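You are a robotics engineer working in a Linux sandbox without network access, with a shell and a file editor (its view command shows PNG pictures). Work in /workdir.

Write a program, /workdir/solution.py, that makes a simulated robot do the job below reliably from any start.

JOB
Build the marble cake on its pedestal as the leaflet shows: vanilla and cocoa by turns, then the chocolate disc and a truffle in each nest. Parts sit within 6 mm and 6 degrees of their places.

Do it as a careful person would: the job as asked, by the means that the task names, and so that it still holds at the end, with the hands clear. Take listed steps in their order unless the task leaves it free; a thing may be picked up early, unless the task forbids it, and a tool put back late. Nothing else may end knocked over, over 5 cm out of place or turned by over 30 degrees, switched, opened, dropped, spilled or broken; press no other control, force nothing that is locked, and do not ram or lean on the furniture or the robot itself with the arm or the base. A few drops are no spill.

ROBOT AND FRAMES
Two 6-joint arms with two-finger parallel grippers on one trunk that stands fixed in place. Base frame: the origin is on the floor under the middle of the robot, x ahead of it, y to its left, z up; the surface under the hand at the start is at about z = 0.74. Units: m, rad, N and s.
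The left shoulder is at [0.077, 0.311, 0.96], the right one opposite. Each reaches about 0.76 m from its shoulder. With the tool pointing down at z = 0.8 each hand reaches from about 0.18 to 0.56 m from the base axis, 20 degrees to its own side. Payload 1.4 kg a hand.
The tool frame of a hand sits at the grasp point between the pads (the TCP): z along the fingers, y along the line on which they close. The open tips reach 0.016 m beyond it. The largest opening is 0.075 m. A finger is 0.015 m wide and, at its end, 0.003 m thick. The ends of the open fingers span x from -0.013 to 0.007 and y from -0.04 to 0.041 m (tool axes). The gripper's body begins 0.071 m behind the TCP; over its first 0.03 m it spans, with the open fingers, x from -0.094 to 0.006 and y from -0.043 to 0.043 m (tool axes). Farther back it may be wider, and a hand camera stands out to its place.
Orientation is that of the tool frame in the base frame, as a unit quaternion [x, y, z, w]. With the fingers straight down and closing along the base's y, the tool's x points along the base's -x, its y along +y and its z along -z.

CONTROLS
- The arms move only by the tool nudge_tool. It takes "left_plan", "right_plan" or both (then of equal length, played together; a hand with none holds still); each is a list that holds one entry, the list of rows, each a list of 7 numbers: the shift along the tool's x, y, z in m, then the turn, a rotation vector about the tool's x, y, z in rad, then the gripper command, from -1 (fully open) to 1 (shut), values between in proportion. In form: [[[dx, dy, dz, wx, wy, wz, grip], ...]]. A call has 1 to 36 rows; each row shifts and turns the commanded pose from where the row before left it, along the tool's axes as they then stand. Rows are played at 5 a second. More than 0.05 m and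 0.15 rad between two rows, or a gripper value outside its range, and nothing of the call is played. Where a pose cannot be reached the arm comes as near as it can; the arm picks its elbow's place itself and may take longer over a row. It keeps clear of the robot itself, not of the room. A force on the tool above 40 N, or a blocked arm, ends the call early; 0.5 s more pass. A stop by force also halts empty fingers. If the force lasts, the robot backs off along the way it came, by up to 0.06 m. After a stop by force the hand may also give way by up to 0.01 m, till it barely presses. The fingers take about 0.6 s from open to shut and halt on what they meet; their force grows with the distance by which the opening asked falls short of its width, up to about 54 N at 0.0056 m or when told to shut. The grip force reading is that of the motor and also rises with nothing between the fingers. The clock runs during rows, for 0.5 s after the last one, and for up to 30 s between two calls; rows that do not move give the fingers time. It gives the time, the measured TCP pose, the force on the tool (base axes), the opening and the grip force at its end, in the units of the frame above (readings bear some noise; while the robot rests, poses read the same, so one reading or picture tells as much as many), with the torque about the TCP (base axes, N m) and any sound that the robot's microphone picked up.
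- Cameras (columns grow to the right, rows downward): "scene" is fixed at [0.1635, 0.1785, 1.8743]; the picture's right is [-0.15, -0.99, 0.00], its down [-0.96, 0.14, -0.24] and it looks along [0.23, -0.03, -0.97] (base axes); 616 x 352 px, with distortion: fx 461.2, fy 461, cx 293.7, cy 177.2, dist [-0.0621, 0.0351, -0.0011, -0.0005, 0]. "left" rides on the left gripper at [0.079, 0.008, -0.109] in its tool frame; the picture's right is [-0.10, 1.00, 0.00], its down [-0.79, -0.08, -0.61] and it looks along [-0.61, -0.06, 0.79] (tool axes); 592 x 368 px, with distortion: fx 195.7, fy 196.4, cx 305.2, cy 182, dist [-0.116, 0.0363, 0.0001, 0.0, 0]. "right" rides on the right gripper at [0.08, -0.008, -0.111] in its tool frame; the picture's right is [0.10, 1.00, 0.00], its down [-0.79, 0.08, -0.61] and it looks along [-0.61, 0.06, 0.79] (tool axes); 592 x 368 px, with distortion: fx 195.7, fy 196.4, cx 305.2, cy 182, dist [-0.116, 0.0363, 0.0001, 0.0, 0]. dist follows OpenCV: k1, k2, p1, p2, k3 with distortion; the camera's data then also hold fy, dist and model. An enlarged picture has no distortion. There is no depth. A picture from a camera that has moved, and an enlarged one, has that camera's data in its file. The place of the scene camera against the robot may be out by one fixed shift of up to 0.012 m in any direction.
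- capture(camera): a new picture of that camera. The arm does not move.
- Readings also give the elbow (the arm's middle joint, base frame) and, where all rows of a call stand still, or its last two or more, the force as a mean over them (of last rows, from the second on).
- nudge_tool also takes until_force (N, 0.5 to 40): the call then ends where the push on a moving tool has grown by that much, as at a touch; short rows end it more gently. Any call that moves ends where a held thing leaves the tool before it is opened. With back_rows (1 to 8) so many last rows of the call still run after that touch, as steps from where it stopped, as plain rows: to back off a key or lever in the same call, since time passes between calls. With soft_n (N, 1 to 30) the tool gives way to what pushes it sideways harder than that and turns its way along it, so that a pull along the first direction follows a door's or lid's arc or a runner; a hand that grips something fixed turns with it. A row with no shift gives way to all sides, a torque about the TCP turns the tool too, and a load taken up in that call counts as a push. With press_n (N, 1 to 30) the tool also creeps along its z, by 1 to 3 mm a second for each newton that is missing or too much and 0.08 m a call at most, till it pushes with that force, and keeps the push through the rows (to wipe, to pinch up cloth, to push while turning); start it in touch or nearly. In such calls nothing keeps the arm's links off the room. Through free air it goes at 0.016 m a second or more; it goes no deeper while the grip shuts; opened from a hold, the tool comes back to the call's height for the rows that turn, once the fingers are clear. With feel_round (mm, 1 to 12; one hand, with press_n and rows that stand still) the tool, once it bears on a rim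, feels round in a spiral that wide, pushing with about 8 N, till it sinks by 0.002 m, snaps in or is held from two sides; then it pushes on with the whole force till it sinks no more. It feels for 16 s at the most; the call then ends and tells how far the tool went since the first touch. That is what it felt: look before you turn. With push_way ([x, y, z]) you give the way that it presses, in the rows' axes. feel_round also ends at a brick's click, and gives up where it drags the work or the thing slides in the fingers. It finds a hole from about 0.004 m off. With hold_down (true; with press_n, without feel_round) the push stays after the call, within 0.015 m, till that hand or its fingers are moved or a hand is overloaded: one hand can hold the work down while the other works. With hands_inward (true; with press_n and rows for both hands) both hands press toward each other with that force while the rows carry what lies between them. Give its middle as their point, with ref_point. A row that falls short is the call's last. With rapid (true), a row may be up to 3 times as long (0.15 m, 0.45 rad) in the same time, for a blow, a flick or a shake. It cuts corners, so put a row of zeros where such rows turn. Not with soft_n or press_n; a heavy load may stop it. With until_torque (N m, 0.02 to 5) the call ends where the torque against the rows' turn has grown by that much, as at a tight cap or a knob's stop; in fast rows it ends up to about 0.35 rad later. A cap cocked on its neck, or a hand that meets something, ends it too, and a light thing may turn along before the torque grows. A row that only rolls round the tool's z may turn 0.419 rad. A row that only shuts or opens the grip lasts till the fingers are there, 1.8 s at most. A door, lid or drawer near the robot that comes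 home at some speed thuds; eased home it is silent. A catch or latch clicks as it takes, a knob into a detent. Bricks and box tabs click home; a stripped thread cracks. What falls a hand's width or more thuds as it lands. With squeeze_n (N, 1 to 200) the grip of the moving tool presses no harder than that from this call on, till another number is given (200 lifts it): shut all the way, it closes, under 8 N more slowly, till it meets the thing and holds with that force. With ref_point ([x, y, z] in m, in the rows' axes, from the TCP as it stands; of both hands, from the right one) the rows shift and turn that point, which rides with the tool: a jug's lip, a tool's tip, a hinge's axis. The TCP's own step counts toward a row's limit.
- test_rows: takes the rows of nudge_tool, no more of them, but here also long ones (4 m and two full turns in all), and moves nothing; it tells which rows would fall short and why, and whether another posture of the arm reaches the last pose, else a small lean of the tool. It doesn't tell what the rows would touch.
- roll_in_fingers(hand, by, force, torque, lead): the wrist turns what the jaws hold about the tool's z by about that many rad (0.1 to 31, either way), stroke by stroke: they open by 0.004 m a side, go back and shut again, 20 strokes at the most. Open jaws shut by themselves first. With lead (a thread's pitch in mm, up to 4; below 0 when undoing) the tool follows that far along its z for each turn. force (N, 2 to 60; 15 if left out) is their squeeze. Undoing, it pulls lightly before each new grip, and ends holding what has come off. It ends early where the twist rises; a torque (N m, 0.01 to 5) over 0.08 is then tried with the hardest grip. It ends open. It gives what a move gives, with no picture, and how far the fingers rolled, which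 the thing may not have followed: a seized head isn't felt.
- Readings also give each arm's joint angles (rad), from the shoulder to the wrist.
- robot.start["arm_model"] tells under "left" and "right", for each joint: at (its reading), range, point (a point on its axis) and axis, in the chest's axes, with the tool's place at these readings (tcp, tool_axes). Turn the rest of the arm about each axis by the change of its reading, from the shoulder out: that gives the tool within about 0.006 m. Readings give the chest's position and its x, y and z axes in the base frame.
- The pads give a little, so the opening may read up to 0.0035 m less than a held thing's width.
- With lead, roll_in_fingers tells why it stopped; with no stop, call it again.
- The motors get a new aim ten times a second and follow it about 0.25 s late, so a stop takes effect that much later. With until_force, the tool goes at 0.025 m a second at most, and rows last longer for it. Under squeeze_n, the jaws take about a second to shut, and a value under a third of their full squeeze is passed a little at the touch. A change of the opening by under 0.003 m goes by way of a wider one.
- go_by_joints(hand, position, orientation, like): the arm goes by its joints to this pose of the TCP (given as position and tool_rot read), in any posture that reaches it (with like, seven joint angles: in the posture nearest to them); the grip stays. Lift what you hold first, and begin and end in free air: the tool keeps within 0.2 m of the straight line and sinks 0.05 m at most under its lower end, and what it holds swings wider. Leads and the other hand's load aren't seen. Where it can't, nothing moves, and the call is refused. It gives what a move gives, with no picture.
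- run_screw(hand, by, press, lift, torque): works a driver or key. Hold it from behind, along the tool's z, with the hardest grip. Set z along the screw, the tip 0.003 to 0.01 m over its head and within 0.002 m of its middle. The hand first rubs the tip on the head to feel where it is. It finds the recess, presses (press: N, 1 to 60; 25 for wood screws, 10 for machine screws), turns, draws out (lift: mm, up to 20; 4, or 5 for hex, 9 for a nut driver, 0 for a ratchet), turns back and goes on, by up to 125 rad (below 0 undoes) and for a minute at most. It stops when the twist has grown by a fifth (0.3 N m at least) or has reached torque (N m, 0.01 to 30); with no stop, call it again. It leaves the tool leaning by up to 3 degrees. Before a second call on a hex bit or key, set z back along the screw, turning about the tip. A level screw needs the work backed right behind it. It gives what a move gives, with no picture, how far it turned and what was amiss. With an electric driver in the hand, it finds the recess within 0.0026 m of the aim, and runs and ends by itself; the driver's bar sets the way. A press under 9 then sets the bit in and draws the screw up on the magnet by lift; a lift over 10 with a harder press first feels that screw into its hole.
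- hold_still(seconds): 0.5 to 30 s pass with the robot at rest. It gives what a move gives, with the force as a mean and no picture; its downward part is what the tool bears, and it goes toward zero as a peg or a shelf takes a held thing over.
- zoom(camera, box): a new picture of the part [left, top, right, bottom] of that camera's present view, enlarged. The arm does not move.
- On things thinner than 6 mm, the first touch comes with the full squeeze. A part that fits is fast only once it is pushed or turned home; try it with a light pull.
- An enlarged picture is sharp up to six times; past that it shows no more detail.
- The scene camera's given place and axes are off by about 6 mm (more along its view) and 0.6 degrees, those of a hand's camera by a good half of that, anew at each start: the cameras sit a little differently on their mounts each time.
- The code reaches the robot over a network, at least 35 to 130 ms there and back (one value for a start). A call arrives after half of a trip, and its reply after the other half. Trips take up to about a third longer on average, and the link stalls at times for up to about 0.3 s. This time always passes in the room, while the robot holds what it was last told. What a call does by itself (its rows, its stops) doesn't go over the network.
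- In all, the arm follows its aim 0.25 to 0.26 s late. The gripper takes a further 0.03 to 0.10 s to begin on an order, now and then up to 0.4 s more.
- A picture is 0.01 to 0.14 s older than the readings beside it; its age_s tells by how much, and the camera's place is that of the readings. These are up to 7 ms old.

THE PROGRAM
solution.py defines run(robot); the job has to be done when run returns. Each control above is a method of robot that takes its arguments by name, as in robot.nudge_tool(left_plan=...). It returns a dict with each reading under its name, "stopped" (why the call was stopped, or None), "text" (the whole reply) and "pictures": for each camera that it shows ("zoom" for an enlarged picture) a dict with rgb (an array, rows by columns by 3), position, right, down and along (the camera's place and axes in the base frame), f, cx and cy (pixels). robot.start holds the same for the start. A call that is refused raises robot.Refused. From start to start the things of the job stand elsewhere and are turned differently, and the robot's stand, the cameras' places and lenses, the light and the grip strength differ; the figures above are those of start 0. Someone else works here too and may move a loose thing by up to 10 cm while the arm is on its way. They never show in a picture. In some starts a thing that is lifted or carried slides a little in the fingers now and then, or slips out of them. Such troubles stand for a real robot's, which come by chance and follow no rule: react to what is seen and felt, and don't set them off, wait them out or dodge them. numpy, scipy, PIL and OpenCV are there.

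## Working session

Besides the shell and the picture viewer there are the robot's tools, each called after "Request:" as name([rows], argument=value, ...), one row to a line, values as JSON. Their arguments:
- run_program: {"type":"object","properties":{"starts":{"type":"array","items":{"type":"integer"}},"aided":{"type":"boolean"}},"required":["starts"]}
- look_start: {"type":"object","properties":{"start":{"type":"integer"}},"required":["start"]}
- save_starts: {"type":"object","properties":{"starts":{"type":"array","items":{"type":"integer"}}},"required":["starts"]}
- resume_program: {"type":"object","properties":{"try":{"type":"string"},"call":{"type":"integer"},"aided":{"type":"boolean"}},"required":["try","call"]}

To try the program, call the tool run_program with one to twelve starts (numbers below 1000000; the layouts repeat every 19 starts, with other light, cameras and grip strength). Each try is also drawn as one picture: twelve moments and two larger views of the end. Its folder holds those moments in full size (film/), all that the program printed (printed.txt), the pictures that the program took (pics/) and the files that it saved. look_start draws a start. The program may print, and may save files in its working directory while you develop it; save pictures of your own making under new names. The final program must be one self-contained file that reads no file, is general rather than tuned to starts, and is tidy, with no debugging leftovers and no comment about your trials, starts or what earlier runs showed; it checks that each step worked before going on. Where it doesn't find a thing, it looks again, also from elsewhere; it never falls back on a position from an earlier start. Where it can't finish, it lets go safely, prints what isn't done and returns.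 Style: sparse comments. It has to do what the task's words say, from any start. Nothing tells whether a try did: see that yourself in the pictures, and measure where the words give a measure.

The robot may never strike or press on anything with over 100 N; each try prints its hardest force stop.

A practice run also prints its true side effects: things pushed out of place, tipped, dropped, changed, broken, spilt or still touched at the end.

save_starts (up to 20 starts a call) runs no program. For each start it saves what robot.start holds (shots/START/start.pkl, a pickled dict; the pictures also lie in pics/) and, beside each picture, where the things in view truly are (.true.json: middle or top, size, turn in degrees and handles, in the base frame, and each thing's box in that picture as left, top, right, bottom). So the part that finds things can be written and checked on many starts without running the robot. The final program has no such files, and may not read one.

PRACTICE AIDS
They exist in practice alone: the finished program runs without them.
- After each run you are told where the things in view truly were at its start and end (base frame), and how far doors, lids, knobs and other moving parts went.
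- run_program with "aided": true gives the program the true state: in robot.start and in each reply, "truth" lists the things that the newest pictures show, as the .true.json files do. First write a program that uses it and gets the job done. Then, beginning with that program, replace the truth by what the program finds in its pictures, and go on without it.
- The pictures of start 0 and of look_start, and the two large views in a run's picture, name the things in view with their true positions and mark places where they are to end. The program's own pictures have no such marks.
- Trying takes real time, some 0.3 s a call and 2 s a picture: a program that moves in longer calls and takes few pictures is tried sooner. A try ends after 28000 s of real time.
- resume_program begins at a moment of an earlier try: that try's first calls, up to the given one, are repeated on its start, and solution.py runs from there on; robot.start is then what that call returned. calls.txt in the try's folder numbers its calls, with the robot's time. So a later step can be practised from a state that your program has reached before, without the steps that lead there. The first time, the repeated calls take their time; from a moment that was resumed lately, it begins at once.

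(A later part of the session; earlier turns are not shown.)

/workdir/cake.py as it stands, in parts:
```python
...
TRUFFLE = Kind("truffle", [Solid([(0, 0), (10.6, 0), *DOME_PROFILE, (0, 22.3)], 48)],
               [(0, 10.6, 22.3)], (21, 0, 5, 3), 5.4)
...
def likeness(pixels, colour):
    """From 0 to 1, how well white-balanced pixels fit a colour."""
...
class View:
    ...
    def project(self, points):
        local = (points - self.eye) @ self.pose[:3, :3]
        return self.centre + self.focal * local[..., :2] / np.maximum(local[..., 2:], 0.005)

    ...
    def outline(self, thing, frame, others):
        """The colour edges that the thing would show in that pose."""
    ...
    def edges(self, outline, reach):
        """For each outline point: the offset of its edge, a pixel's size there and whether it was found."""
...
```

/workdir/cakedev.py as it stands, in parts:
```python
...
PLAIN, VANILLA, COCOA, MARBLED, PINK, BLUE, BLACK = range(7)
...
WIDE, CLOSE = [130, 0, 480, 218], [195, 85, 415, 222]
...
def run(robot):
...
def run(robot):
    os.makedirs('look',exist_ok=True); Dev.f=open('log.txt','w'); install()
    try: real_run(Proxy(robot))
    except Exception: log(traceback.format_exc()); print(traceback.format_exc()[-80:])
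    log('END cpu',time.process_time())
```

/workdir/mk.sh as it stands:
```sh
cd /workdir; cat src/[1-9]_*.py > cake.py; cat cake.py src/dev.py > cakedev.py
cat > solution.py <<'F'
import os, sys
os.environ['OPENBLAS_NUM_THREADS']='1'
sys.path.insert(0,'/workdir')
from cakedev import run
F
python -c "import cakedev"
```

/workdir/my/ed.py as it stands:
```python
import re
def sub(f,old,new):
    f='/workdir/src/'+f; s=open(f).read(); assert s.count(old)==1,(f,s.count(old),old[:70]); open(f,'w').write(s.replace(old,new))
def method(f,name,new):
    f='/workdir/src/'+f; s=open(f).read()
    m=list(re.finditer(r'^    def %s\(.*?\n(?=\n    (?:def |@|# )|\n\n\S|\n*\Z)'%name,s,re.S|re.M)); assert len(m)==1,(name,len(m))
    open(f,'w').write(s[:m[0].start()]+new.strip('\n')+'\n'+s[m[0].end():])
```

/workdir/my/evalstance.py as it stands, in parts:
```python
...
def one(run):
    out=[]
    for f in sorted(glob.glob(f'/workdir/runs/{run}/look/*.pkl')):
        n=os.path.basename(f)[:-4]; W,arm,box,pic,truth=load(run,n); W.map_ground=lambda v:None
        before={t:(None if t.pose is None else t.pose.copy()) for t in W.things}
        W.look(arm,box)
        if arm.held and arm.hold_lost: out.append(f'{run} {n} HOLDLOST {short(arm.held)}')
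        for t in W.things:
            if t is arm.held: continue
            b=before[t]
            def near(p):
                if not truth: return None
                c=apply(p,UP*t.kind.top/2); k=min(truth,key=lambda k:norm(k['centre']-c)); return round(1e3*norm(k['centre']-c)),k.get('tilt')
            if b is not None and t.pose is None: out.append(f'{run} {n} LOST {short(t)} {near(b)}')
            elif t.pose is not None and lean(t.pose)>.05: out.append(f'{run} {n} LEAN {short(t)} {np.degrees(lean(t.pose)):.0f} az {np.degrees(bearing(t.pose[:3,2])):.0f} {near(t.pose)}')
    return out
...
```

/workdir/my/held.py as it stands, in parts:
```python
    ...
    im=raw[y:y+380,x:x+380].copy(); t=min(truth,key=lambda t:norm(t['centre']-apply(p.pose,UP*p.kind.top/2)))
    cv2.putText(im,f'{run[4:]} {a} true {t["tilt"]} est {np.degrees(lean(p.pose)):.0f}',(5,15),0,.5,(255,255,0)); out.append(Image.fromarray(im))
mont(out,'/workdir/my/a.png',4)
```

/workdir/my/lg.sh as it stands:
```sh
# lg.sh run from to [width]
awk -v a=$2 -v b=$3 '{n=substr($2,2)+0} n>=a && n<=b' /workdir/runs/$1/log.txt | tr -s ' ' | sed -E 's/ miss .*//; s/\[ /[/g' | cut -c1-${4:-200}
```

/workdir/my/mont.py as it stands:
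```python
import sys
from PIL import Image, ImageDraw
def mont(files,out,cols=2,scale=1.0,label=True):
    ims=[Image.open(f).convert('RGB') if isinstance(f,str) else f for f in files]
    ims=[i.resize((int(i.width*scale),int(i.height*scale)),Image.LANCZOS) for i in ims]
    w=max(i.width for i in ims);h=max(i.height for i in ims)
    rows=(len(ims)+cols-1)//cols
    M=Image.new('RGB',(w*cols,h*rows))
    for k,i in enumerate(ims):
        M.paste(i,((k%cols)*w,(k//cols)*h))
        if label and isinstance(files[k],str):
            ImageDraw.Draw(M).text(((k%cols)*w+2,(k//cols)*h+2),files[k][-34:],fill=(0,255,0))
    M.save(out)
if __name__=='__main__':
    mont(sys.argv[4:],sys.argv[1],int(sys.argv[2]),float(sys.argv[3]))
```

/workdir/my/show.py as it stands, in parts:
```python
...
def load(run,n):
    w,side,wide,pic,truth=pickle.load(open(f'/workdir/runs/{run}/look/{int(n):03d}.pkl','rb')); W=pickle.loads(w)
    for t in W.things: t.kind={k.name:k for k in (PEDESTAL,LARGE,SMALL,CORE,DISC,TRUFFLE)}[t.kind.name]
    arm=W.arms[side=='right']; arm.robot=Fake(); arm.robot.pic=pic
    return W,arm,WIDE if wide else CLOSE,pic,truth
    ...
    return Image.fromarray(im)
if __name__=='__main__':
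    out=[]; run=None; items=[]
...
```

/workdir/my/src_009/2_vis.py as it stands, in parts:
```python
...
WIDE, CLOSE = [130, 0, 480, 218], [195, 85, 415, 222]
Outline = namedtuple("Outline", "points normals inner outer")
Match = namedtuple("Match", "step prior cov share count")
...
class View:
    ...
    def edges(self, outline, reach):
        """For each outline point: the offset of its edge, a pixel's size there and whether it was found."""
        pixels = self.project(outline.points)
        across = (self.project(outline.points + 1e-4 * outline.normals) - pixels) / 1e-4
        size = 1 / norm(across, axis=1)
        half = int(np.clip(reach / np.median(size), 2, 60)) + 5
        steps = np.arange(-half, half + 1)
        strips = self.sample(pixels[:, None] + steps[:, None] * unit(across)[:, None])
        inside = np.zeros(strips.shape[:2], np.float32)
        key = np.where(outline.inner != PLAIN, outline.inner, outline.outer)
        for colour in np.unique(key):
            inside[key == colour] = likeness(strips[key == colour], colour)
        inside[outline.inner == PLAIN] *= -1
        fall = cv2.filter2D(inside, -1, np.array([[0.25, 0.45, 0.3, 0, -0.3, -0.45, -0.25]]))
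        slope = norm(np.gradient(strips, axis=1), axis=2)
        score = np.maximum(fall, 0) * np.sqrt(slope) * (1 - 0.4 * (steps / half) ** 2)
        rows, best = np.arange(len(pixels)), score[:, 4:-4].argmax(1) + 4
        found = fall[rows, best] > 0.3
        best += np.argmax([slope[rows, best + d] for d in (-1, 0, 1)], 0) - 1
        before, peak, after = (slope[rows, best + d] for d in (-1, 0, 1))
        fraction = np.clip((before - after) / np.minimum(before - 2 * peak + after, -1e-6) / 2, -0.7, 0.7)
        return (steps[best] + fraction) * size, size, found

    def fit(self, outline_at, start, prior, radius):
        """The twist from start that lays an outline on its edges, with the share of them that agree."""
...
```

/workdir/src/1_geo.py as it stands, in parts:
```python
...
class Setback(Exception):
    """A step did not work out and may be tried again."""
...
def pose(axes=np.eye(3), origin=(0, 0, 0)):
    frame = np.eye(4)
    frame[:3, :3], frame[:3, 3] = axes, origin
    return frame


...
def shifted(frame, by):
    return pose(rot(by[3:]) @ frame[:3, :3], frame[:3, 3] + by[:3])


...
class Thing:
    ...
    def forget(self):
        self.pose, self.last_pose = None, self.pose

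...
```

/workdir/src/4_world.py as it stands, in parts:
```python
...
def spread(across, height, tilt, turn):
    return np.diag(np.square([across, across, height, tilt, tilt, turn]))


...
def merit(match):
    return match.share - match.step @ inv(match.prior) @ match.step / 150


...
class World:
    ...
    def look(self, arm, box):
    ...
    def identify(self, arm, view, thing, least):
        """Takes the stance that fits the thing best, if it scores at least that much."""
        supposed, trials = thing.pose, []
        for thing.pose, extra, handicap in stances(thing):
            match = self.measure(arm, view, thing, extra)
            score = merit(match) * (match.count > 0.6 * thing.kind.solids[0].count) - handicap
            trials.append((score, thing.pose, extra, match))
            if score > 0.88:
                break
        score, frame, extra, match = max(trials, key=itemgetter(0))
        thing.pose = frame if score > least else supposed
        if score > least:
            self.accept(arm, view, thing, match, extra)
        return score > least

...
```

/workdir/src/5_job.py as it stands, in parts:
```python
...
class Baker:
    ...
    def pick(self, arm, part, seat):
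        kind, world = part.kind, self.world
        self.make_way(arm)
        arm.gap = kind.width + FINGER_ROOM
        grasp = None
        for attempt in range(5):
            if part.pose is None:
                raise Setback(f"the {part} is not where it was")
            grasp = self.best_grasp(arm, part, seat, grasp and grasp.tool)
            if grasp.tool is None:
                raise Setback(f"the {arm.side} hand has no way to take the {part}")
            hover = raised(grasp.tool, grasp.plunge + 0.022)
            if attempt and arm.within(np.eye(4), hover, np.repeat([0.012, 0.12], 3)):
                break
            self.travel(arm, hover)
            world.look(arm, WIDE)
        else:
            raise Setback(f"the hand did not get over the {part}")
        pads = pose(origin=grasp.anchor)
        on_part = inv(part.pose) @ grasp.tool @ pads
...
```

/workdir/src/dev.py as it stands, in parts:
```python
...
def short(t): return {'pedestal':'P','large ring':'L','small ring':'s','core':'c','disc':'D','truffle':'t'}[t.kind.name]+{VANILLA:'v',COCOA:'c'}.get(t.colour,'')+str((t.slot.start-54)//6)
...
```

View /workdir/my/a.png

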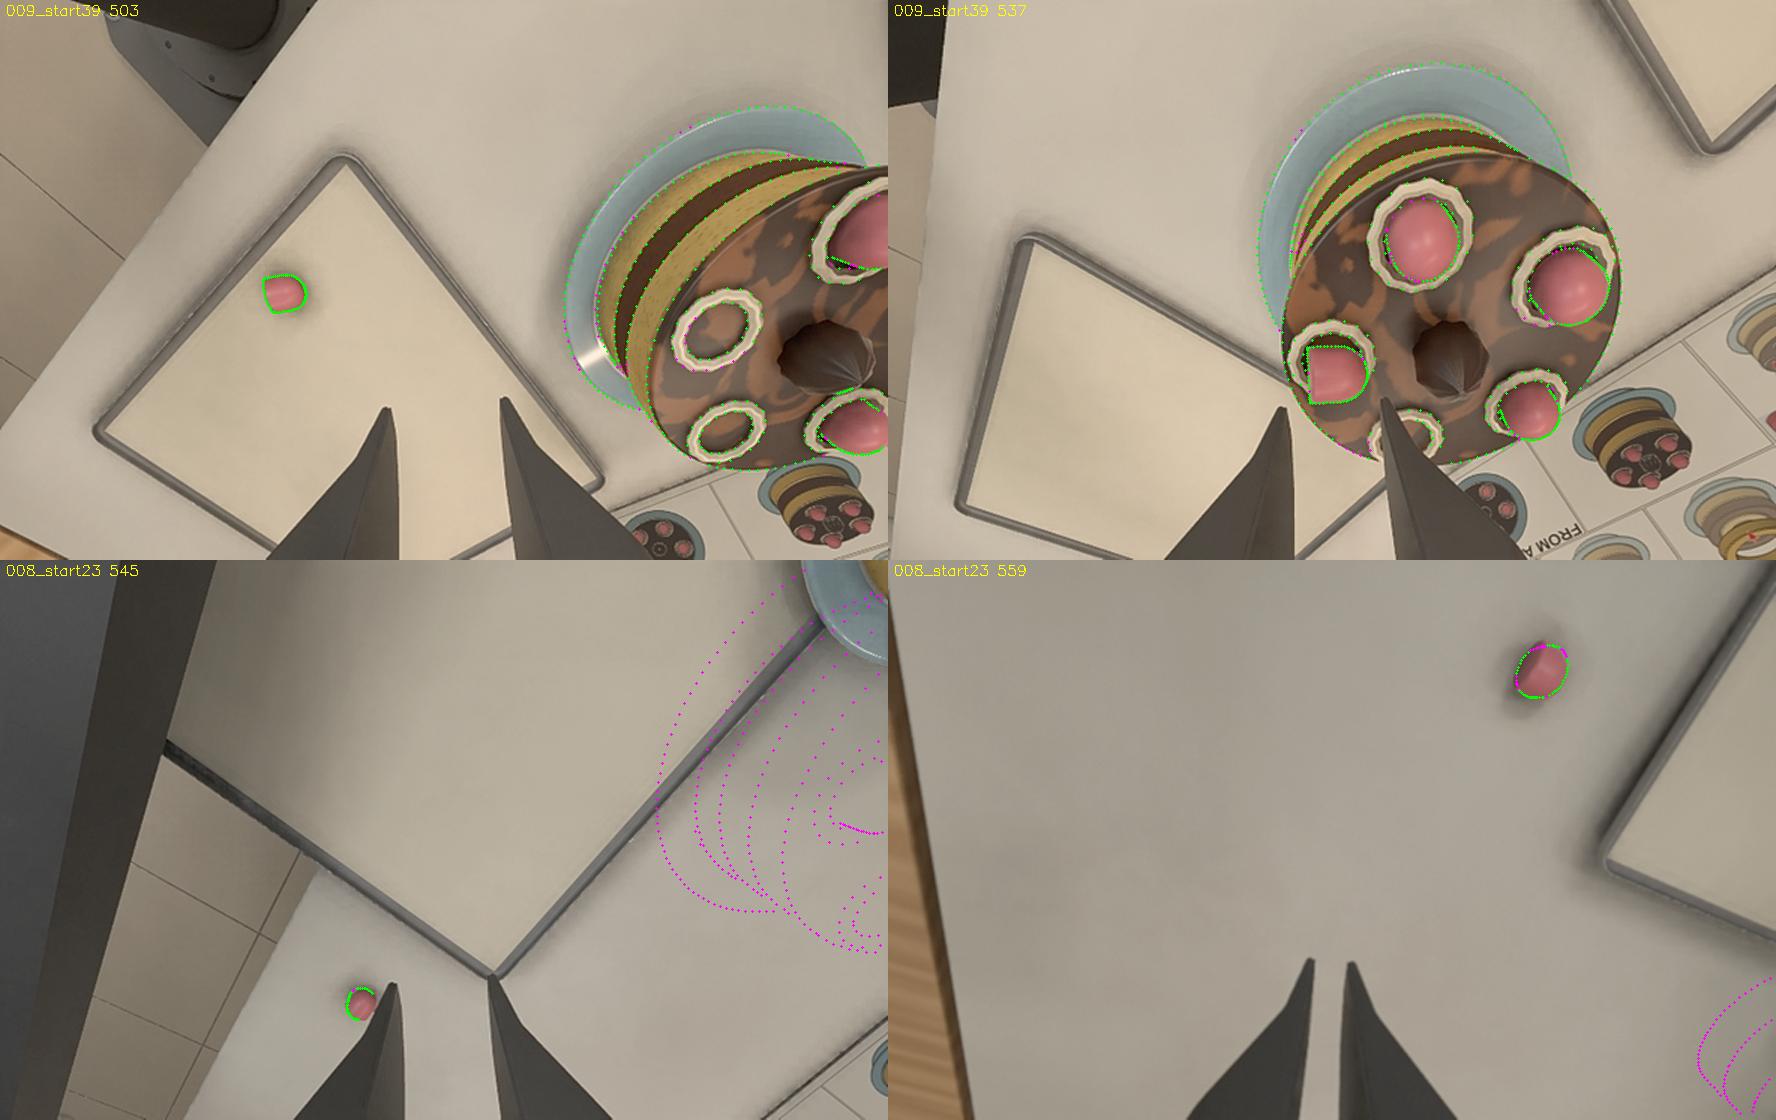

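```bash
cd /workdir; python my/evalstance.py 008_start29 008_start3 008_start21 009 > /tmp/st.txt; cut -c5- /tmp/st.txt | tr '\n' ';'; python my/show.py 008_start23 267 526 008_start29 457 500 | cut -c1-400
```

```text
start29 457 LEAN t15 7 az 117 (11, 0);start29 500 LEAN t14 3 az -29 (16, 0);start29 500 LEAN t15 5 az -14 (13, 0);start29 551 LEAN t14 4 az -13 (15, 0);start38 364 LEAN t12 8 az -47 (10, 0);start38 453 LEAN t12 4 az -93 (15, 0);start39 498 LEAN t13 93 az 60 (6, 95);start39 501 LEAN t13 92 az 60 (6, 95);start39 503 LEAN t13 92 az 59 (6, 95);start39 505 LEAN t13 92 az 60 (7, 95);start39 507 LEAN t13 91 az 63 (8, 95);start39 515 LEAN t13 91 az 65 (6, 95);start39 517 LEAN t13 91 az 65 (7, 95);start39 537 LEAN t13 91 az 36 (5, 95);start39 569 LEAN t13 92 az 37 (7, 95);start39 572 LEAN t13 92 az 37 (6, 95);start39 574 LEAN t13 91 az 38 (6, 95);start39 580 LEAN t13 92 az 35 (5, 95);start41 443 LEAN t12 92 az -52 (2, 0);start41 443 LEAN t14 5 az 19 (6, 0);start41 493 LEAN t13 92 az -41 (5, 0);start42 511 LEAN t14 92 az -1 (6, 0);start44 461 LEAN t15 92 az -1 (2, 0);start44 465 LOST t14 (15, 0);start44 470 LOST t14 (15, 0);start44 518 LEAN t11 5 az -46 (5, 0);start45 309 LOST t12 (43, 0);start45 344 LEAN t15 92 az -21 (6, 0);start45 399 LEAN t12 92 az -35 (5, 0);start45 537 LEAN t13 92 az -40 (9, 0);start46 160 LOST cc9 (94, 0);start46 374 LEAN t11 92 az -39 (5, 0);start46 454 LEAN t13 92 az -8 (2, 0);start47 336 LEAN t13 5 az -11 (16, 0);start49 383 LEAN t12 4 az 131 (8, 0);start49 383 LEAN t15 92 az -7 (6, 0);start49 468 LEAN t14 92 az -43 (5, 0);start52 303 LEAN t11 92 az -21 (7, 0);start52 407 LEAN t11 92 az -0 (8, 0);start52 407 LEAN t13 7 az 6 (10, 0);start52 467 LEAN t15 92 az -41 (6, 0);start59 313 LEAN t11 6 az -28 (14, 0);start59 475 LEAN t15 6 az -11 (14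, 0);008_start23 267 P0:0.97/0.96/92 D1:1.00/0.98/272 Lv2:1.00/1.00/31 Lc3:0.89/0.89/36 Lv4:0.99/0.99/136 sc7:0.95/0.94/79 cc9:0.96/0.96/23 t11:1.00/1.00/84 t12:1.00/1.00/88 t14:1.00/1.00/70 t15*:0.89/0.89/19 t15*:0.89/0.89/19 t15*:0.74/0.74/23 t15*:0.57/0.57/30 t15*:1.00/1.00/19 t15*:0.79/0.79/19 t15*:0.69/0.69/26 t15*:0.74/0.74/31 t15*:0.79/0.79/43 t15*:0.68/0.68/31
008_start23 526 P0:0.89/0.89/92 D1:0.94/0.93/210 Lv2:0.92/0.92/24 Lc3:0.89/0.89/28 Lv4:0.88/0.88/26 t11:0.79/0.79/66 t12:0.75/0.75/61 t13:0.68/0.68/57 t13*:0.67/0.67/58 t13*:0.68/0.68/57 t13*:0.84/0.84/76 t13*:0.67/0.67/88 t13*:0.61/0.61/77 t13*:0.71/0.71/87 t13*:0.84/0.84/88 t13*:0.73/0.73/92 t13*:0.57/0.56/76 t13*:0.89/0.88/75 t13*:0.92/0.92/79 t14:0.94/0.93/62
008_start29 457 D1:0.88/0.87/200 t11:0.71/0.71/62 t11*:0.74/0.74/62 t11*:0.73/0.73/62 t11*:0.75/0.75/76 t11*:0.84/0.84/75 t11*:0.69/0.68/71 t11*:0.62/0.62/93 t11*:0.72/0.71/88 t11*:0.75/0.75/81 t11*:0.68/0.68/88 t11*:0.70/0.70/74 t11*:0.80/0.79/75 t12:0.63/0.63/76 t12*:0.76/0.76/75 t14:1.00/1.00/62 t15:0.69/0.69/39 t15*:0.69/0.69/39 t15*:0.85/0.85/39 t15*:0.95/0.94/38 t15*:0.91/0.90/53 t15*:0.49/0
008_start29 500 P0:1.00/1.00/67 D1:0.91/0.90/206 Lv2:0.86/0.86/21 Lc3:0.80/0.80/25 Lv4:0.82/0.82/40 t11:0.67/0.67/58 t11*:0.67/0.67/58 t11*:0.69/0.69/58 t11*:0.76/0.76/63 t11*:0.76/0.75/74 t11*:0.46/0.46/78 t11*:0.70/0.70/87 t11*:0.73/0.73/81 t11*:0.70/0.69/69 t11*:0.71/0.71/76 t11*:0.72/0.71/68 t11*:0.78/0.77/72 t12:0.76/0.76/68 t14:0.67/0.66/63 t14*:0.62/0.62/76 t14*:0.64/0.64/66 t14*:0.97/0.97/
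```

View /workdir/my/a.png

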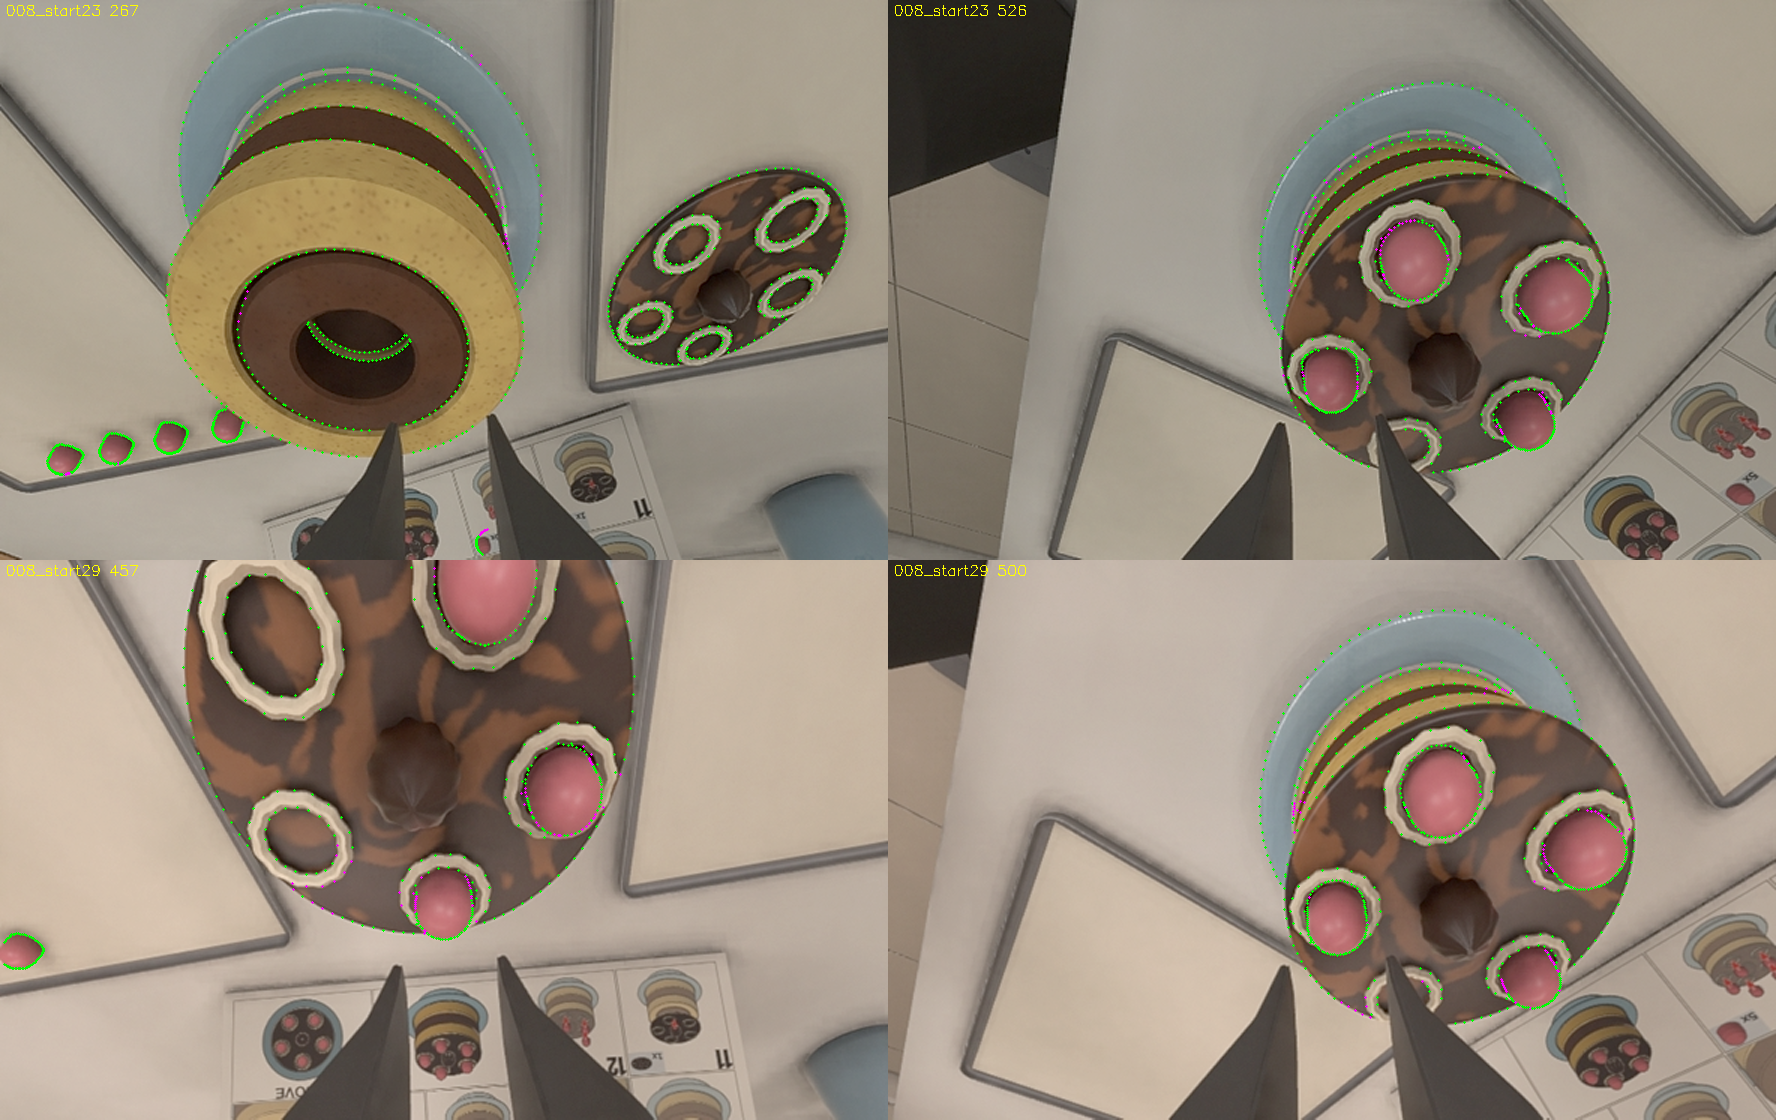

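```bash
cd /workdir; cat > my/nest.py <<'E'
import sys; sys.path[:0]=['/workdir/my']
from show import *
out=[]
for a in sys.argv[1:]:
    if '_' in a: run=a; continue
    n,name=a.split(':')
    W,arm,box,pic,truth=load(run,n); W.map_ground=lambda v:None; W.identify=lambda *a:False; p=[t for t in W.things if short(t)==name][0]; p.forget=lambda:None; v=W.look(arm,box)
    k=5 if box is WIDE else 2.5
    c=v.project(p.centre); M=np.array([[k,0,190-k*c[0]],[0,k,190-k*c[1]]])
    im=cv2.warpAffine((255*(pic['rgb']/255)**.7).astype(np.uint8),M,(380,380),flags=cv2.INTER_CUBIC)
    li=cv2.cvtColor(cv2.warpAffine((255*likeness(v.image,PINK)).astype(np.uint8),M,(380,380),flags=cv2.INTER_NEAREST),cv2.COLOR_GRAY2RGB)
    o=v.outline(p,p.pose,W.known); r,px,ok=v.edges(o,.002)
    for q,e,g in zip(v.project(o.points),v.project(o.points+r[:,None]*o.normals),ok):
        for I in (im,li):
            cv2.circle(I,tuple(np.round(M@[*q,1]).astype(int)),1,(0,255,255),-1); cv2.circle(I,tuple(np.round(M@[*e,1]).astype(int)),2,(0,255,0) if g else (255,0,0),-1)
    cv2.putText(im,f'{run[4:]} {a}',(5,15),0,.5,(255,255,0)); out+=[Image.fromarray(im),Image.fromarray(li)]
mont(out,'/workdir/my/a.png',4)
E
python my/nest.py 009_start41 443:t12 493:t13 009_start45 344:t15 009_start46 374:t11 009_start52 303:t11 009_start59 313:t11
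```

```text
(no output)
```

View /workdir/my/a.png

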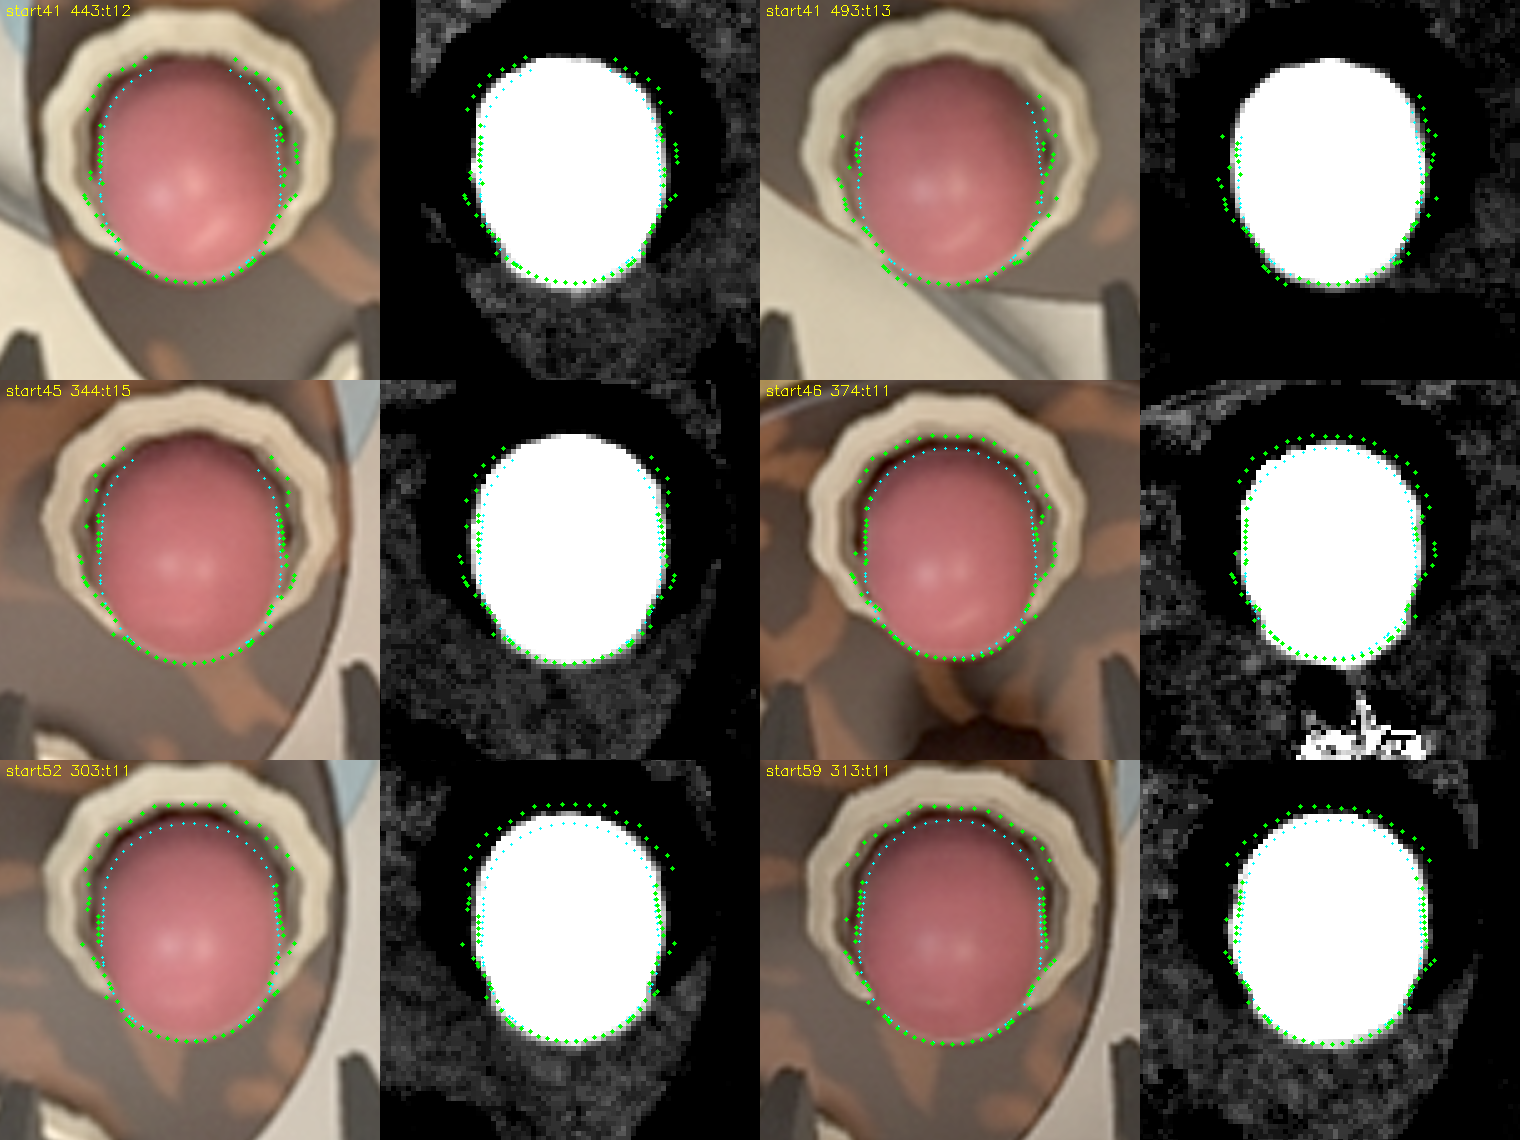

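```bash
cd /workdir; cat > /tmp/e3.py <<'E'
import sys; sys.path.insert(0,'/workdir/my')
from ed import *
v='2_vis.py'
sub(v,'''        slope = norm(np.gradient(strips, axis=1), axis=2)
''','''        gradient = np.gradient(strips, axis=1)
        slope = norm(gradient, axis=2)
        slope[key == PINK] += np.maximum(-gradient[key == PINK] @ PINKNESS, 0)
''')
sub(v,'''Outline = namedtuple(''','''PINKNESS = np.array([1.0, -2.0, 1.0]) * float(__import__('os').environ.get('PK',4))  # weights of red, green and blue; they outdo a nest's step in brightness
Outline = namedtuple(''')
E
python /tmp/e3.py; sh mk.sh; cat > my/evalpink.py <<'E'
import sys,re,glob,os; sys.path[:0]=['/workdir/my']
from show import *
from multiprocessing import Pool
KS=[0,1,2,4,8,20]
def one(run):
    out=[]
    for f in sorted(glob.glob(f'/workdir/runs/{run}/look/*.pkl'))[::2]:
        n=os.path.basename(f)[:-4]; W,arm,box,pic,truth=load(run,n); W.map_ground=lambda v:None; W.identify=lambda *a:False; W.discover=lambda *a:None
        if len(W.built)<10: continue
        C.PINKNESS=np.array([1.,-2,1])*4
        v=W.look(arm,box)
        for t in W.known:
            if t.kind is not TRUFFLE or norm(t.centre-v.eye)>.45: continue
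            row=[]
            for k in KS:
                C.PINKNESS=np.array([1.,-2,1])*k
                m=v.fit(lambda fr:v.outline(t,fr,W.known),t.pose,spread(.001,.001,.01,.01),t.kind.radius)
                if m.count<24: break
                o=v.outline(t,shifted(t.pose,m.step),W.known); r,px,ok=v.edges(o,.002)
                row.append((m.share,np.median(r[ok])*1e3 if ok.any() else 0,np.median(abs(r))*1e3))
            else: out.append(('held'+('C' if t.pose[2,3]>.86 else '') if t is arm.held else 'nest' if t.pose[2,3]>.85 else 'table',row))
    return out
if __name__=='__main__':
    R=sum(Pool(2).map(one,['009_start%d'%s for s in (38,41,42,45,46,47,49,59)]+['008_start29']),[])
    for g in ('table','nest','held','heldC'):
        A=np.array([r for k,r in R if k==g]); print(g,len(A))
        print('  share mean',100*A[...,0].mean(0),'p2',100*np.percentile(A[...,0],2,axis=0),'\n  bias um',1e3*A[...,1].mean(0),'mad um',1e3*A[...,2].mean(0))
E
python my/evalpink.py
```

```text
table 197
  share mean [99.6 99.8 99.9 99.9 99.9 99.9] p2 [ 94.   95.9  98.9 100.  100.  100. ] 
  bias um [ 21.3   7.3  -1.7 -15.7 -32.2 -51.8] mad um [ 93.3  90.3  90.3  93.6 100.5 112.4]
nest 159
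  share mean [86.3 90.7 92.8 95.3 97.3 98.7] p2 [62.1 72.6 76.9 82.5 88.7 90.9] 
  bias um [246.9 203.5 178.3 151.1 127.  108.1] mad um [267.4 222.9 197.7 172.2 152.8 138.4]
held 98
  share mean [99.  99.2 99.1 98.7 98.6 98. ] p2 [92.  92.  91.8 90.1 88.4 85.9] 
  bias um [  4.2  -3.   -7.1 -12.5 -19.  -32.9] mad um [101.5 100.1  99.7 100.7 104.3 113.7]
heldC 60
  share mean [89.2 90.9 92.  92.8 92.9 93.1] p2 [63.8 65.9 67.3 68.8 68.6 68.9] 
  bias um [41.9 34.4 28.8 30.9 29.5 21.9] mad um [125.9 113.1 111.5 107.7 103.9 105.2]
```

```bash
cd /workdir; cat > /tmp/e4.py <<'E'
import sys; sys.path.insert(0,'/workdir/my')
from ed import *
v,w,j='2_vis.py','4_world.py','5_job.py'
sub(v,'''PINKNESS = np.array([1.0, -2.0, 1.0]) * float(__import__('os').environ.get('PK',4))  # weights of red, green and blue; they outdo a nest's step in brightness''',
'''PINKNESS = np.array([10.0, -20.0, 10.0])  # weighs a step in pink above a nest's step in brightness''')
sub(w,'''            score = merit(match) * (match.count > 0.6 * thing.kind.solids[0].count) - handicap
''','''            enough = match.count > (0.9 if handicap else 0.6) * thing.kind.solids[0].count
            score = enough * merit(match) - handicap
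''')
sub(j,'''            if grasp.tool is None:
                raise Setback(f"the {arm.side} hand has no way to take''','''            if grasp.tool is None:
                part.forget()
                raise Setback(f"the {arm.side} hand has no way to take''')
E
python /tmp/e4.py; sh mk.sh; python my/evalstance.py 008_start29 008_start3 008_start21 009 > /tmp/st.txt; cut -c5- /tmp/st.txt | tr '\n' ';'; echo; python my/evalheld.py t 008 009 | cut -c1-200
```

```text
start39 498 LEAN t13 93 az 61 (7, 95);start39 501 LEAN t13 93 az 58 (7, 95);start39 503 LEAN t13 92 az 57 (9, 95);start39 505 LEAN t13 91 az 63 (7, 95);start39 507 LEAN t13 94 az 61 (8, 95);start39 515 LEAN t13 91 az 64 (6, 95);start39 517 LEAN t13 91 az 65 (7, 95);start39 537 LEAN t13 93 az 33 (6, 95);start39 569 LEAN t13 92 az 37 (7, 95);start39 574 LEAN t13 91 az 38 (6, 95);start39 580 LEAN t13 92 az 35 (5, 95);start44 461 LOST t15 (14, 0);start44 465 LOST t14 (15, 0);start44 470 LOST t14 (15, 0);start45 309 LOST t12 (43, 0);start46 160 LOST cc9 (94, 0);
599 mean [ 0.1 -0.  -0.2 -0.2] std [0.8 0.6 1.8 3.2] p99 [ 2.3  1.7 10.3 19.3] second 31
009_start55 399 rt11 [  1.4   0.9 -18.7] 25.8 0.95/0.95/39
009_start55 397 rt11 [  1.6   1.1 -18.5] 25.7 1.00/1.00/40
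009_start55 395 rt11 [  2.2  -0.2 -18.2] 25.8 0.95/0.95/40
009_start55 393 rt11 [  3.2   1.3 -17.5] 25.8 0.61/0.61/36 0.95/0.94/40
009_start55 387 rt11 [  1.5  -1.1 -12.1] 19.3 0.91/0.91/34
009_start55 391 rt11 [  1.2   1.1 -10.8] 19.7 0.94/0.94/34
009_start55 385 rt11 [  1.2  -0.3 -10.3] 19.7 0.97/0.97/34
009_start55 383 rt11 [ 2.4 -0.2 -9.4] 19.3 0.44/0.44/34 0.91/0.90/35
poor:
  009_start45 445 ['0.60/0.60/20', '0.65/0.65/20', '0.65/0.65/20']
  008_start23 428 ['0.69/0.69/32', '0.67/0.67/33', '0.67/0.67/33']
  009_start49 378 ['0.69/0.69/35', '0.69/0.69/35', '0.69/0.69/36']
  008_start29 405 ['0.70/0.70/33', '0.70/0.70/33', '0.67/0.67/33']
  009_start44 352 ['0.69/0.69/35', '0.71/0.71/35', '0.71/0.71/35']
  009_start38 296 ['0.69/0.69/36', '0.72/0.72/36', '0.72/0.72/36']
```

Request:
run_program(starts=[39,44,52,55], aided=true)

```text
start 39: the program ran to its end; ended at 719 s after 527 calls; force stops 0; side effects: none; picture: runs/010_start39/film.png
truly, at the start (base frame, m): cake pedestal middle [0.484, 0.205, 0.76], turned -90.0 degrees; large vanilla ring middle [0.36, 0.572, 0.758], turned -91.0 degrees; small cocoa ring middle [0.359, 0.025, 0.758], turned -90.0 degrees; vanilla core middle [0.342, 0.177, 0.754], turned 91.0 degrees; large cocoa ring middle [0.356, 0.416, 0.758], turned -91.0 degrees; small vanilla ring middle [0.346, -0.294, 0.754], turned -87.0 degrees; cocoa core middle [0.42, -0.091, 0.758], turned 94.0 degrees; large vanilla ring middle [0.516, 0.569, 0.758], turned -91.0 degrees; small cocoa ring middle [0.479, 0.025, 0.758], turned -90.0 degrees; vanilla core middle [0.515, -0.247, 0.754], turned -28.0 degrees; marbled chocolate disc middle [0.512, 0.413, 0.761], turned -91.0 degrees; pink truffle middle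 [0.554, 0.039, 0.755], turned 17.0 degrees; pink truffle middle [0.572, -0.008, 0.755], turned -90.0 degrees; pink truffle middle [0.572, -0.063, 0.755], turned -90.0 degrees; pink truffle middle [0.572, -0.118, 0.755], turned -90.0 degrees; pink truffle middle [0.572, -0.173, 0.755], turned -90.0 degrees
truly, at the end (base frame, m): cake pedestal middle [0.484, 0.205, 0.76], turned -90.0 degrees; large vanilla ring middle [0.486, 0.206, 0.794], turned -137.0 degrees; small cocoa ring middle [0.486, 0.205, 0.794], turned -62.0 degrees; vanilla core middle [0.485, 0.204, 0.794], turned 106.0 degrees; large cocoa ring middle [0.485, 0.208, 0.822], turned -136.0 degrees; small vanilla ring middle [0.485, 0.207, 0.822], turned -8.0 degrees; cocoa core middle [0.484, 0.206, 0.822], turned 124.0 degrees; large vanilla ring middle [0.483, 0.205, 0.85], turned -121.0 degrees; small cocoa ring middle [0.483, 0.205, 0.85], turned -60.0 degrees; vanilla core middle [0.483, 0.206, 0.85], turned 49.0 degrees; marbled chocolate disc middle [0.483, 0.203, 0.881], turned -90.0 degrees; pink truffle middle [0.497, 0.247, 0.881], turned 33.0 degrees; pink truffle middle [0.447, 0.23, 0.881], turned -75.0 degrees; pink truffle middle [0.528, 0.204, 0.881], turned -60.0 degrees; pink truffle middle [0.446, 0.176, 0.881], turned -75.0 degrees; pink truffle middle [0.497, 0.16, 0.881], turned -61.0 degrees

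start 44: the program ran to its end; ended at 676 s after 495 calls; force stops 0; side effects: none; picture: runs/010_start44/film.png
truly, at the start (base frame, m): cake pedestal middle [0.378, 0.156, 0.76], turned -92.0 degrees; large vanilla ring middle [0.256, 0.528, 0.758], turned -88.0 degrees; small cocoa ring middle [0.259, -0.025, 0.758], turned -90.0 degrees; vanilla core middle [0.306, -0.16, 0.758], turned -66.0 degrees; large cocoa ring middle [0.262, 0.372, 0.758], turned -88.0 degrees; small vanilla ring middle [0.428, -0.328, 0.754], turned 100.0 degrees; cocoa core middle [0.266, -0.302, 0.754], turned 18.0 degrees; large vanilla ring middle [0.412, 0.534, 0.758], turned -88.0 degrees; small cocoa ring middle [0.379, -0.025, 0.758], turned -90.0 degrees; vanilla core middle [0.377, -0.211, 0.758], turned -97.0 degrees; marbled chocolate disc middle [0.418, 0.378, 0.761], turned -88.0 degrees; pink truffle middle [0.463, -0.023, 0.755], turned -173.0 degrees; pink truffle middle [0.472, -0.058, 0.755], turned -90.0 degrees; pink truffle middle [0.472, -0.113, 0.755], turned -90.0 degrees; pink truffle middle [0.481, -0.163, 0.755], turned 56.0 degrees; pink truffle middle [0.472, -0.223, 0.755], turned -90.0 degrees
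truly, at the end (base frame, m): cake pedestal middle [0.378, 0.156, 0.76], turned -92.0 degrees; large vanilla ring middle [0.377, 0.155, 0.794], turned -179.0 degrees; small cocoa ring middle [0.377, 0.157, 0.794], turned -62.0 degrees; vanilla core middle [0.376, 0.157, 0.794], turned -36.0 degrees; large cocoa ring middle [0.377, 0.155, 0.822], turned -163.0 degrees; small vanilla ring middle [0.377, 0.156, 0.822], turned -175.0 degrees; large vanilla ring middle [0.378, 0.157, 0.85], turned -147.0 degrees; small cocoa ring middle [0.378, 0.156, 0.85], turned -90.0 degrees; vanilla core middle [0.378, 0.155, 0.85], turned -26.0 degrees; marbled chocolate disc middle [0.378, 0.156, 0.881], turned -90.0 degrees; pink truffle middle [0.393, 0.199, 0.881], turned -98.0 degrees; pink truffle middle [0.341, 0.184, 0.881], turned -45.0 degrees; pink truffle middle [0.425, 0.157, 0.881], turned -46.0 degrees; pink truffle middle [0.34, 0.13, 0.881], turned 82.0 degrees; pink truffle middle [0.392, 0.112, 0.881], turned -16.0 degrees; large ring tray middle [0.337, 0.453, 0.745], turned -88.0 degrees

start 52: the program ran to its end; ended at 611 s after 454 calls; force stops 0; side effects: none; picture: runs/010_start52/film.png
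truly, at the start (base frame, m): cake pedestal middle [0.384, 0.205, 0.76], turned -90.0 degrees; large vanilla ring middle [0.265, 0.57, 0.758], turned -89.0 degrees; small cocoa ring middle [0.259, 0.025, 0.758], turned -90.0 degrees; vanilla core middle [0.24, -0.254, 0.754], turned -1.0 degrees; large cocoa ring middle [0.267, 0.414, 0.758], turned -89.0 degrees; small vanilla ring middle [0.259, -0.095, 0.758], turned -90.0 degrees; cocoa core middle [0.363, -0.131, 0.758], turned -65.0 degrees; large vanilla ring middle [0.421, 0.572, 0.758], turned -89.0 degrees; small cocoa ring middle [0.379, 0.025, 0.758], turned -90.0 degrees; vanilla core middle [0.334, -0.253, 0.754], turned -43.0 degrees; marbled chocolate disc middle [0.423, 0.416, 0.761], turned -89.0 degrees; pink truffle middle [0.472, 0.047, 0.755], turned -90.0 degrees; pink truffle middle [0.495, 0.0, 0.755], turned -117.0 degrees; pink truffle middle [0.472, -0.063, 0.755], turned -90.0 degrees; pink truffle middle [0.477, -0.156, 0.755], turned -7.0 degrees; pink truffle middle [0.461, -0.237, 0.751], turned -178.0 degrees
truly, at the end (base frame, m): cake pedestal middle [0.384, 0.205, 0.76], turned -90.0 degrees; large vanilla ring middle [0.383, 0.205, 0.794], turned -167.0 degrees; small cocoa ring middle [0.384, 0.206, 0.794], turned -45.0 degrees; vanilla core middle [0.384, 0.205, 0.794], turned 91.0 degrees; large cocoa ring middle [0.384, 0.205, 0.822], turned -164.0 degrees; small vanilla ring middle [0.384, 0.206, 0.822], turned -45.0 degrees; cocoa core middle [0.384, 0.205, 0.822], turned -36.0 degrees; large vanilla ring middle [0.385, 0.205, 0.85], turned -148.0 degrees; small cocoa ring middle [0.383, 0.205, 0.85], turned -60.0 degrees; vanilla core middle [0.384, 0.205, 0.85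], turned 33.0 degrees; marbled chocolate disc middle [0.382, 0.205, 0.881], turned -162.0 degrees; pink truffle middle [0.398, 0.248, 0.881], turned -106.0 degrees; pink truffle middle [0.345, 0.232, 0.881], turned -86.0 degrees; pink truffle middle [0.429, 0.205, 0.881], turned -45.0 degrees; pink truffle middle [0.346, 0.179, 0.881], turned 24.0 degrees; pink truffle middle [0.396, 0.162, 0.881], turned -88.0 degrees

start 55: the program ran to its end; ended at 664 s after 489 calls; force stops 0; side effects: none; picture: runs/010_start55/film.png
truly, at the start (base frame, m): cake pedestal middle [0.367, 0.158, 0.76], turned -92.0 degrees; large vanilla ring middle [0.283, 0.511, 0.758], turned -90.0 degrees; small cocoa ring middle [0.259, -0.025, 0.758], turned -90.0 degrees; vanilla core middle [0.355, -0.348, 0.754], turned -97.0 degrees; large cocoa ring middle [0.284, 0.355, 0.758], turned -90.0 degrees; small vanilla ring middle [0.259, -0.145, 0.758], turned -90.0 degrees; cocoa core middle [0.279, -0.307, 0.754], turned -130.0 degrees; large vanilla ring middle [0.439, 0.512, 0.758], turned -90.0 degrees; small cocoa ring middle [0.379, -0.025, 0.758], turned -90.0 degrees; vanilla core middle [0.409, -0.115, 0.758], turned 160.0 degrees; marbled chocolate disc middle [0.44, 0.356, 0.761], turned -90.0 degrees; pink truffle middle [0.472, -0.003, 0.755], turned -90.0 degrees; pink truffle middle [0.494, -0.073, 0.755], turned 81.0 degrees; pink truffle middle [0.472, -0.113, 0.755], turned -90.0 degrees; pink truffle middle [0.472, -0.168, 0.755], turned -90.0 degrees; pink truffle middle [0.472, -0.223, 0.755], turned -90.0 degrees
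truly, at the end (base frame, m): cake pedestal middle [0.367, 0.158, 0.76], turned -92.0 degrees; large vanilla ring middle [0.367, 0.157, 0.794], turned -152.0 degrees; small cocoa ring middle [0.367, 0.158, 0.794], turned -59.0 degrees; large cocoa ring middle [0.367, 0.157, 0.822], turned -163.0 degrees; small vanilla ring middle [0.367, 0.157, 0.822], turned -43.0 degrees; large vanilla ring middle [0.367, 0.157, 0.85], turned -150.0 degrees; small cocoa ring middle [0.368, 0.157, 0.85], turned -76.0 degrees; vanilla core middle [0.366, 0.157, 0.794], turned -139.0 degrees; marbled chocolate disc middle [0.367, 0.158, 0.881], turned -89.0 degrees; pink truffle middle [0.381, 0.202, 0.881], turned -91.0 degrees; pink truffle middle [0.33, 0.185, 0.881], turned 81.0 degrees; pink truffle middle [0.412, 0.159, 0.881], turned -15.0 degrees; pink truffle middle [0.33, 0.132, 0.881], turned -46.0 degrees; pink truffle middle [0.382, 0.114, 0.881], turned -30.0 degrees; large ring tray middle [0.362, 0.434, 0.745], turned -90.0 degrees; small ring tray middle [0.354, -0.113, 0.745], turned -90.0 degrees
```

```bash
cd /workdir; grep -E "LOST|SETBACK|TEXT|REFUSED|STANCE|Trace" runs/010*/log.txt | cut -c6-220; cat runs/010*/printed.txt; python my/held.py 009_start55 $(ls runs/009_start55/look | cut -c1-3 | awk '$1>=375 && $1<=399' | head -8); sh my/lg.sh 009_start55 375 387 200
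```

```text
010_start44/log.txt: 505.7 #370   look r W 0.2s [ 0.1 -0.1  0.1 -0.3  0.   0.2] t11:1.00/1.00/76 t12:1.00/1.00/76 t15:.00/.00/76 t15*:.00/.00/76 t15*:.00/.00/76 t15*:.00/.00/76 t15*:.00/.00/84 t15*:.00/.00/88 t15*:.
 497.9 #375 look r C 0.0s [-0. -0. -0. 0. -0. -0.] hold [-0. -0. 0. 1.4 -2.3 0.5] H:.82/.82/39
 497.9 #375 SETBACK the truffle (pink) did not come to rest over its place
 500.9 #377 glide [0.6 -0.6 -4.5 -2.5 2.5 -0.3] open 0.0201
 500.9 #377 PLACE right [320. 0. 743.]
 502.8 #378 travel r [326.6 -1.7 774.9] err [-0.3 -0.3 -4.1 -11. -5.9 9.8] q [0.63, 1.05, 1.01, -1.8, 0.38, -0.95] open 0.0201
 502.8 #379 look r C 0.1s [-0. -0. -0. 0. -0. -0.] hold [2.2 0.2 -3.9 -12.5 166.4 -3.9] H:.74/.74/31 H:.83/.81/23
 504.7 #380 adj [-0.8 0.2 16.8 61.3 144. 2.5] -> [-1.3 1.7 12.6 14.9 19.6 -9.9] want [41. -74. 139. -172. -119. -82.]
 504.7 #381 look r C 0.0s [-0. -0. -0. 0. -0. -0.] hold [0.2 0. -0.2 -0.7 6.1 0. ] H:.84/.84/25
 506.3 #382 adj [-1.5 2. 12.7 18.2 23.5 -11.6] -> [-4. 3. 8.7 23. 34.4 -11.9] want [0. 19. 12. -39. -16. 0.]
 506.3 #383 look r C 0.1s [-0. -0. -0. 0. -0. -0.] hold [-1.2 -0.1 3.1 2. -87.4 2.3] H:.50/.50/26 H:.81/.80/31
 507.8 #384 adj [-4.5 3.3 5.7 -11.1 -46.5 -11.9] -> [-3.8 1.6 7.3 19.5 33.5 -12.8] want [-23. 62. -73. 55. 28. 44.]
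 507.8 #385 look r C 0.0s [-0. -0. -0. 0. -0. -0.] hold [-0.8 0.2 1.7 3.6 -9.5 2.6] H:.74/.74/27 H:.77/.77/31
 509.3 #386 adj [-4.2 2.1 5.7 11.7 24. -15.1] -> [-3.3 2.2 4.7 13.9 19.6 -7.6] want [0. 9. -7. -12. -26. 8.]
 509.3 #387 look r C 0.0s [-0. -0. -0. 0. -0. -0.] hold [-0.2 -0. 0.3 0.9 0.9 0.5] H:.81/.81/31
 509.3 #387 SETBACK the truffle (pink) did not come to rest over its place
```

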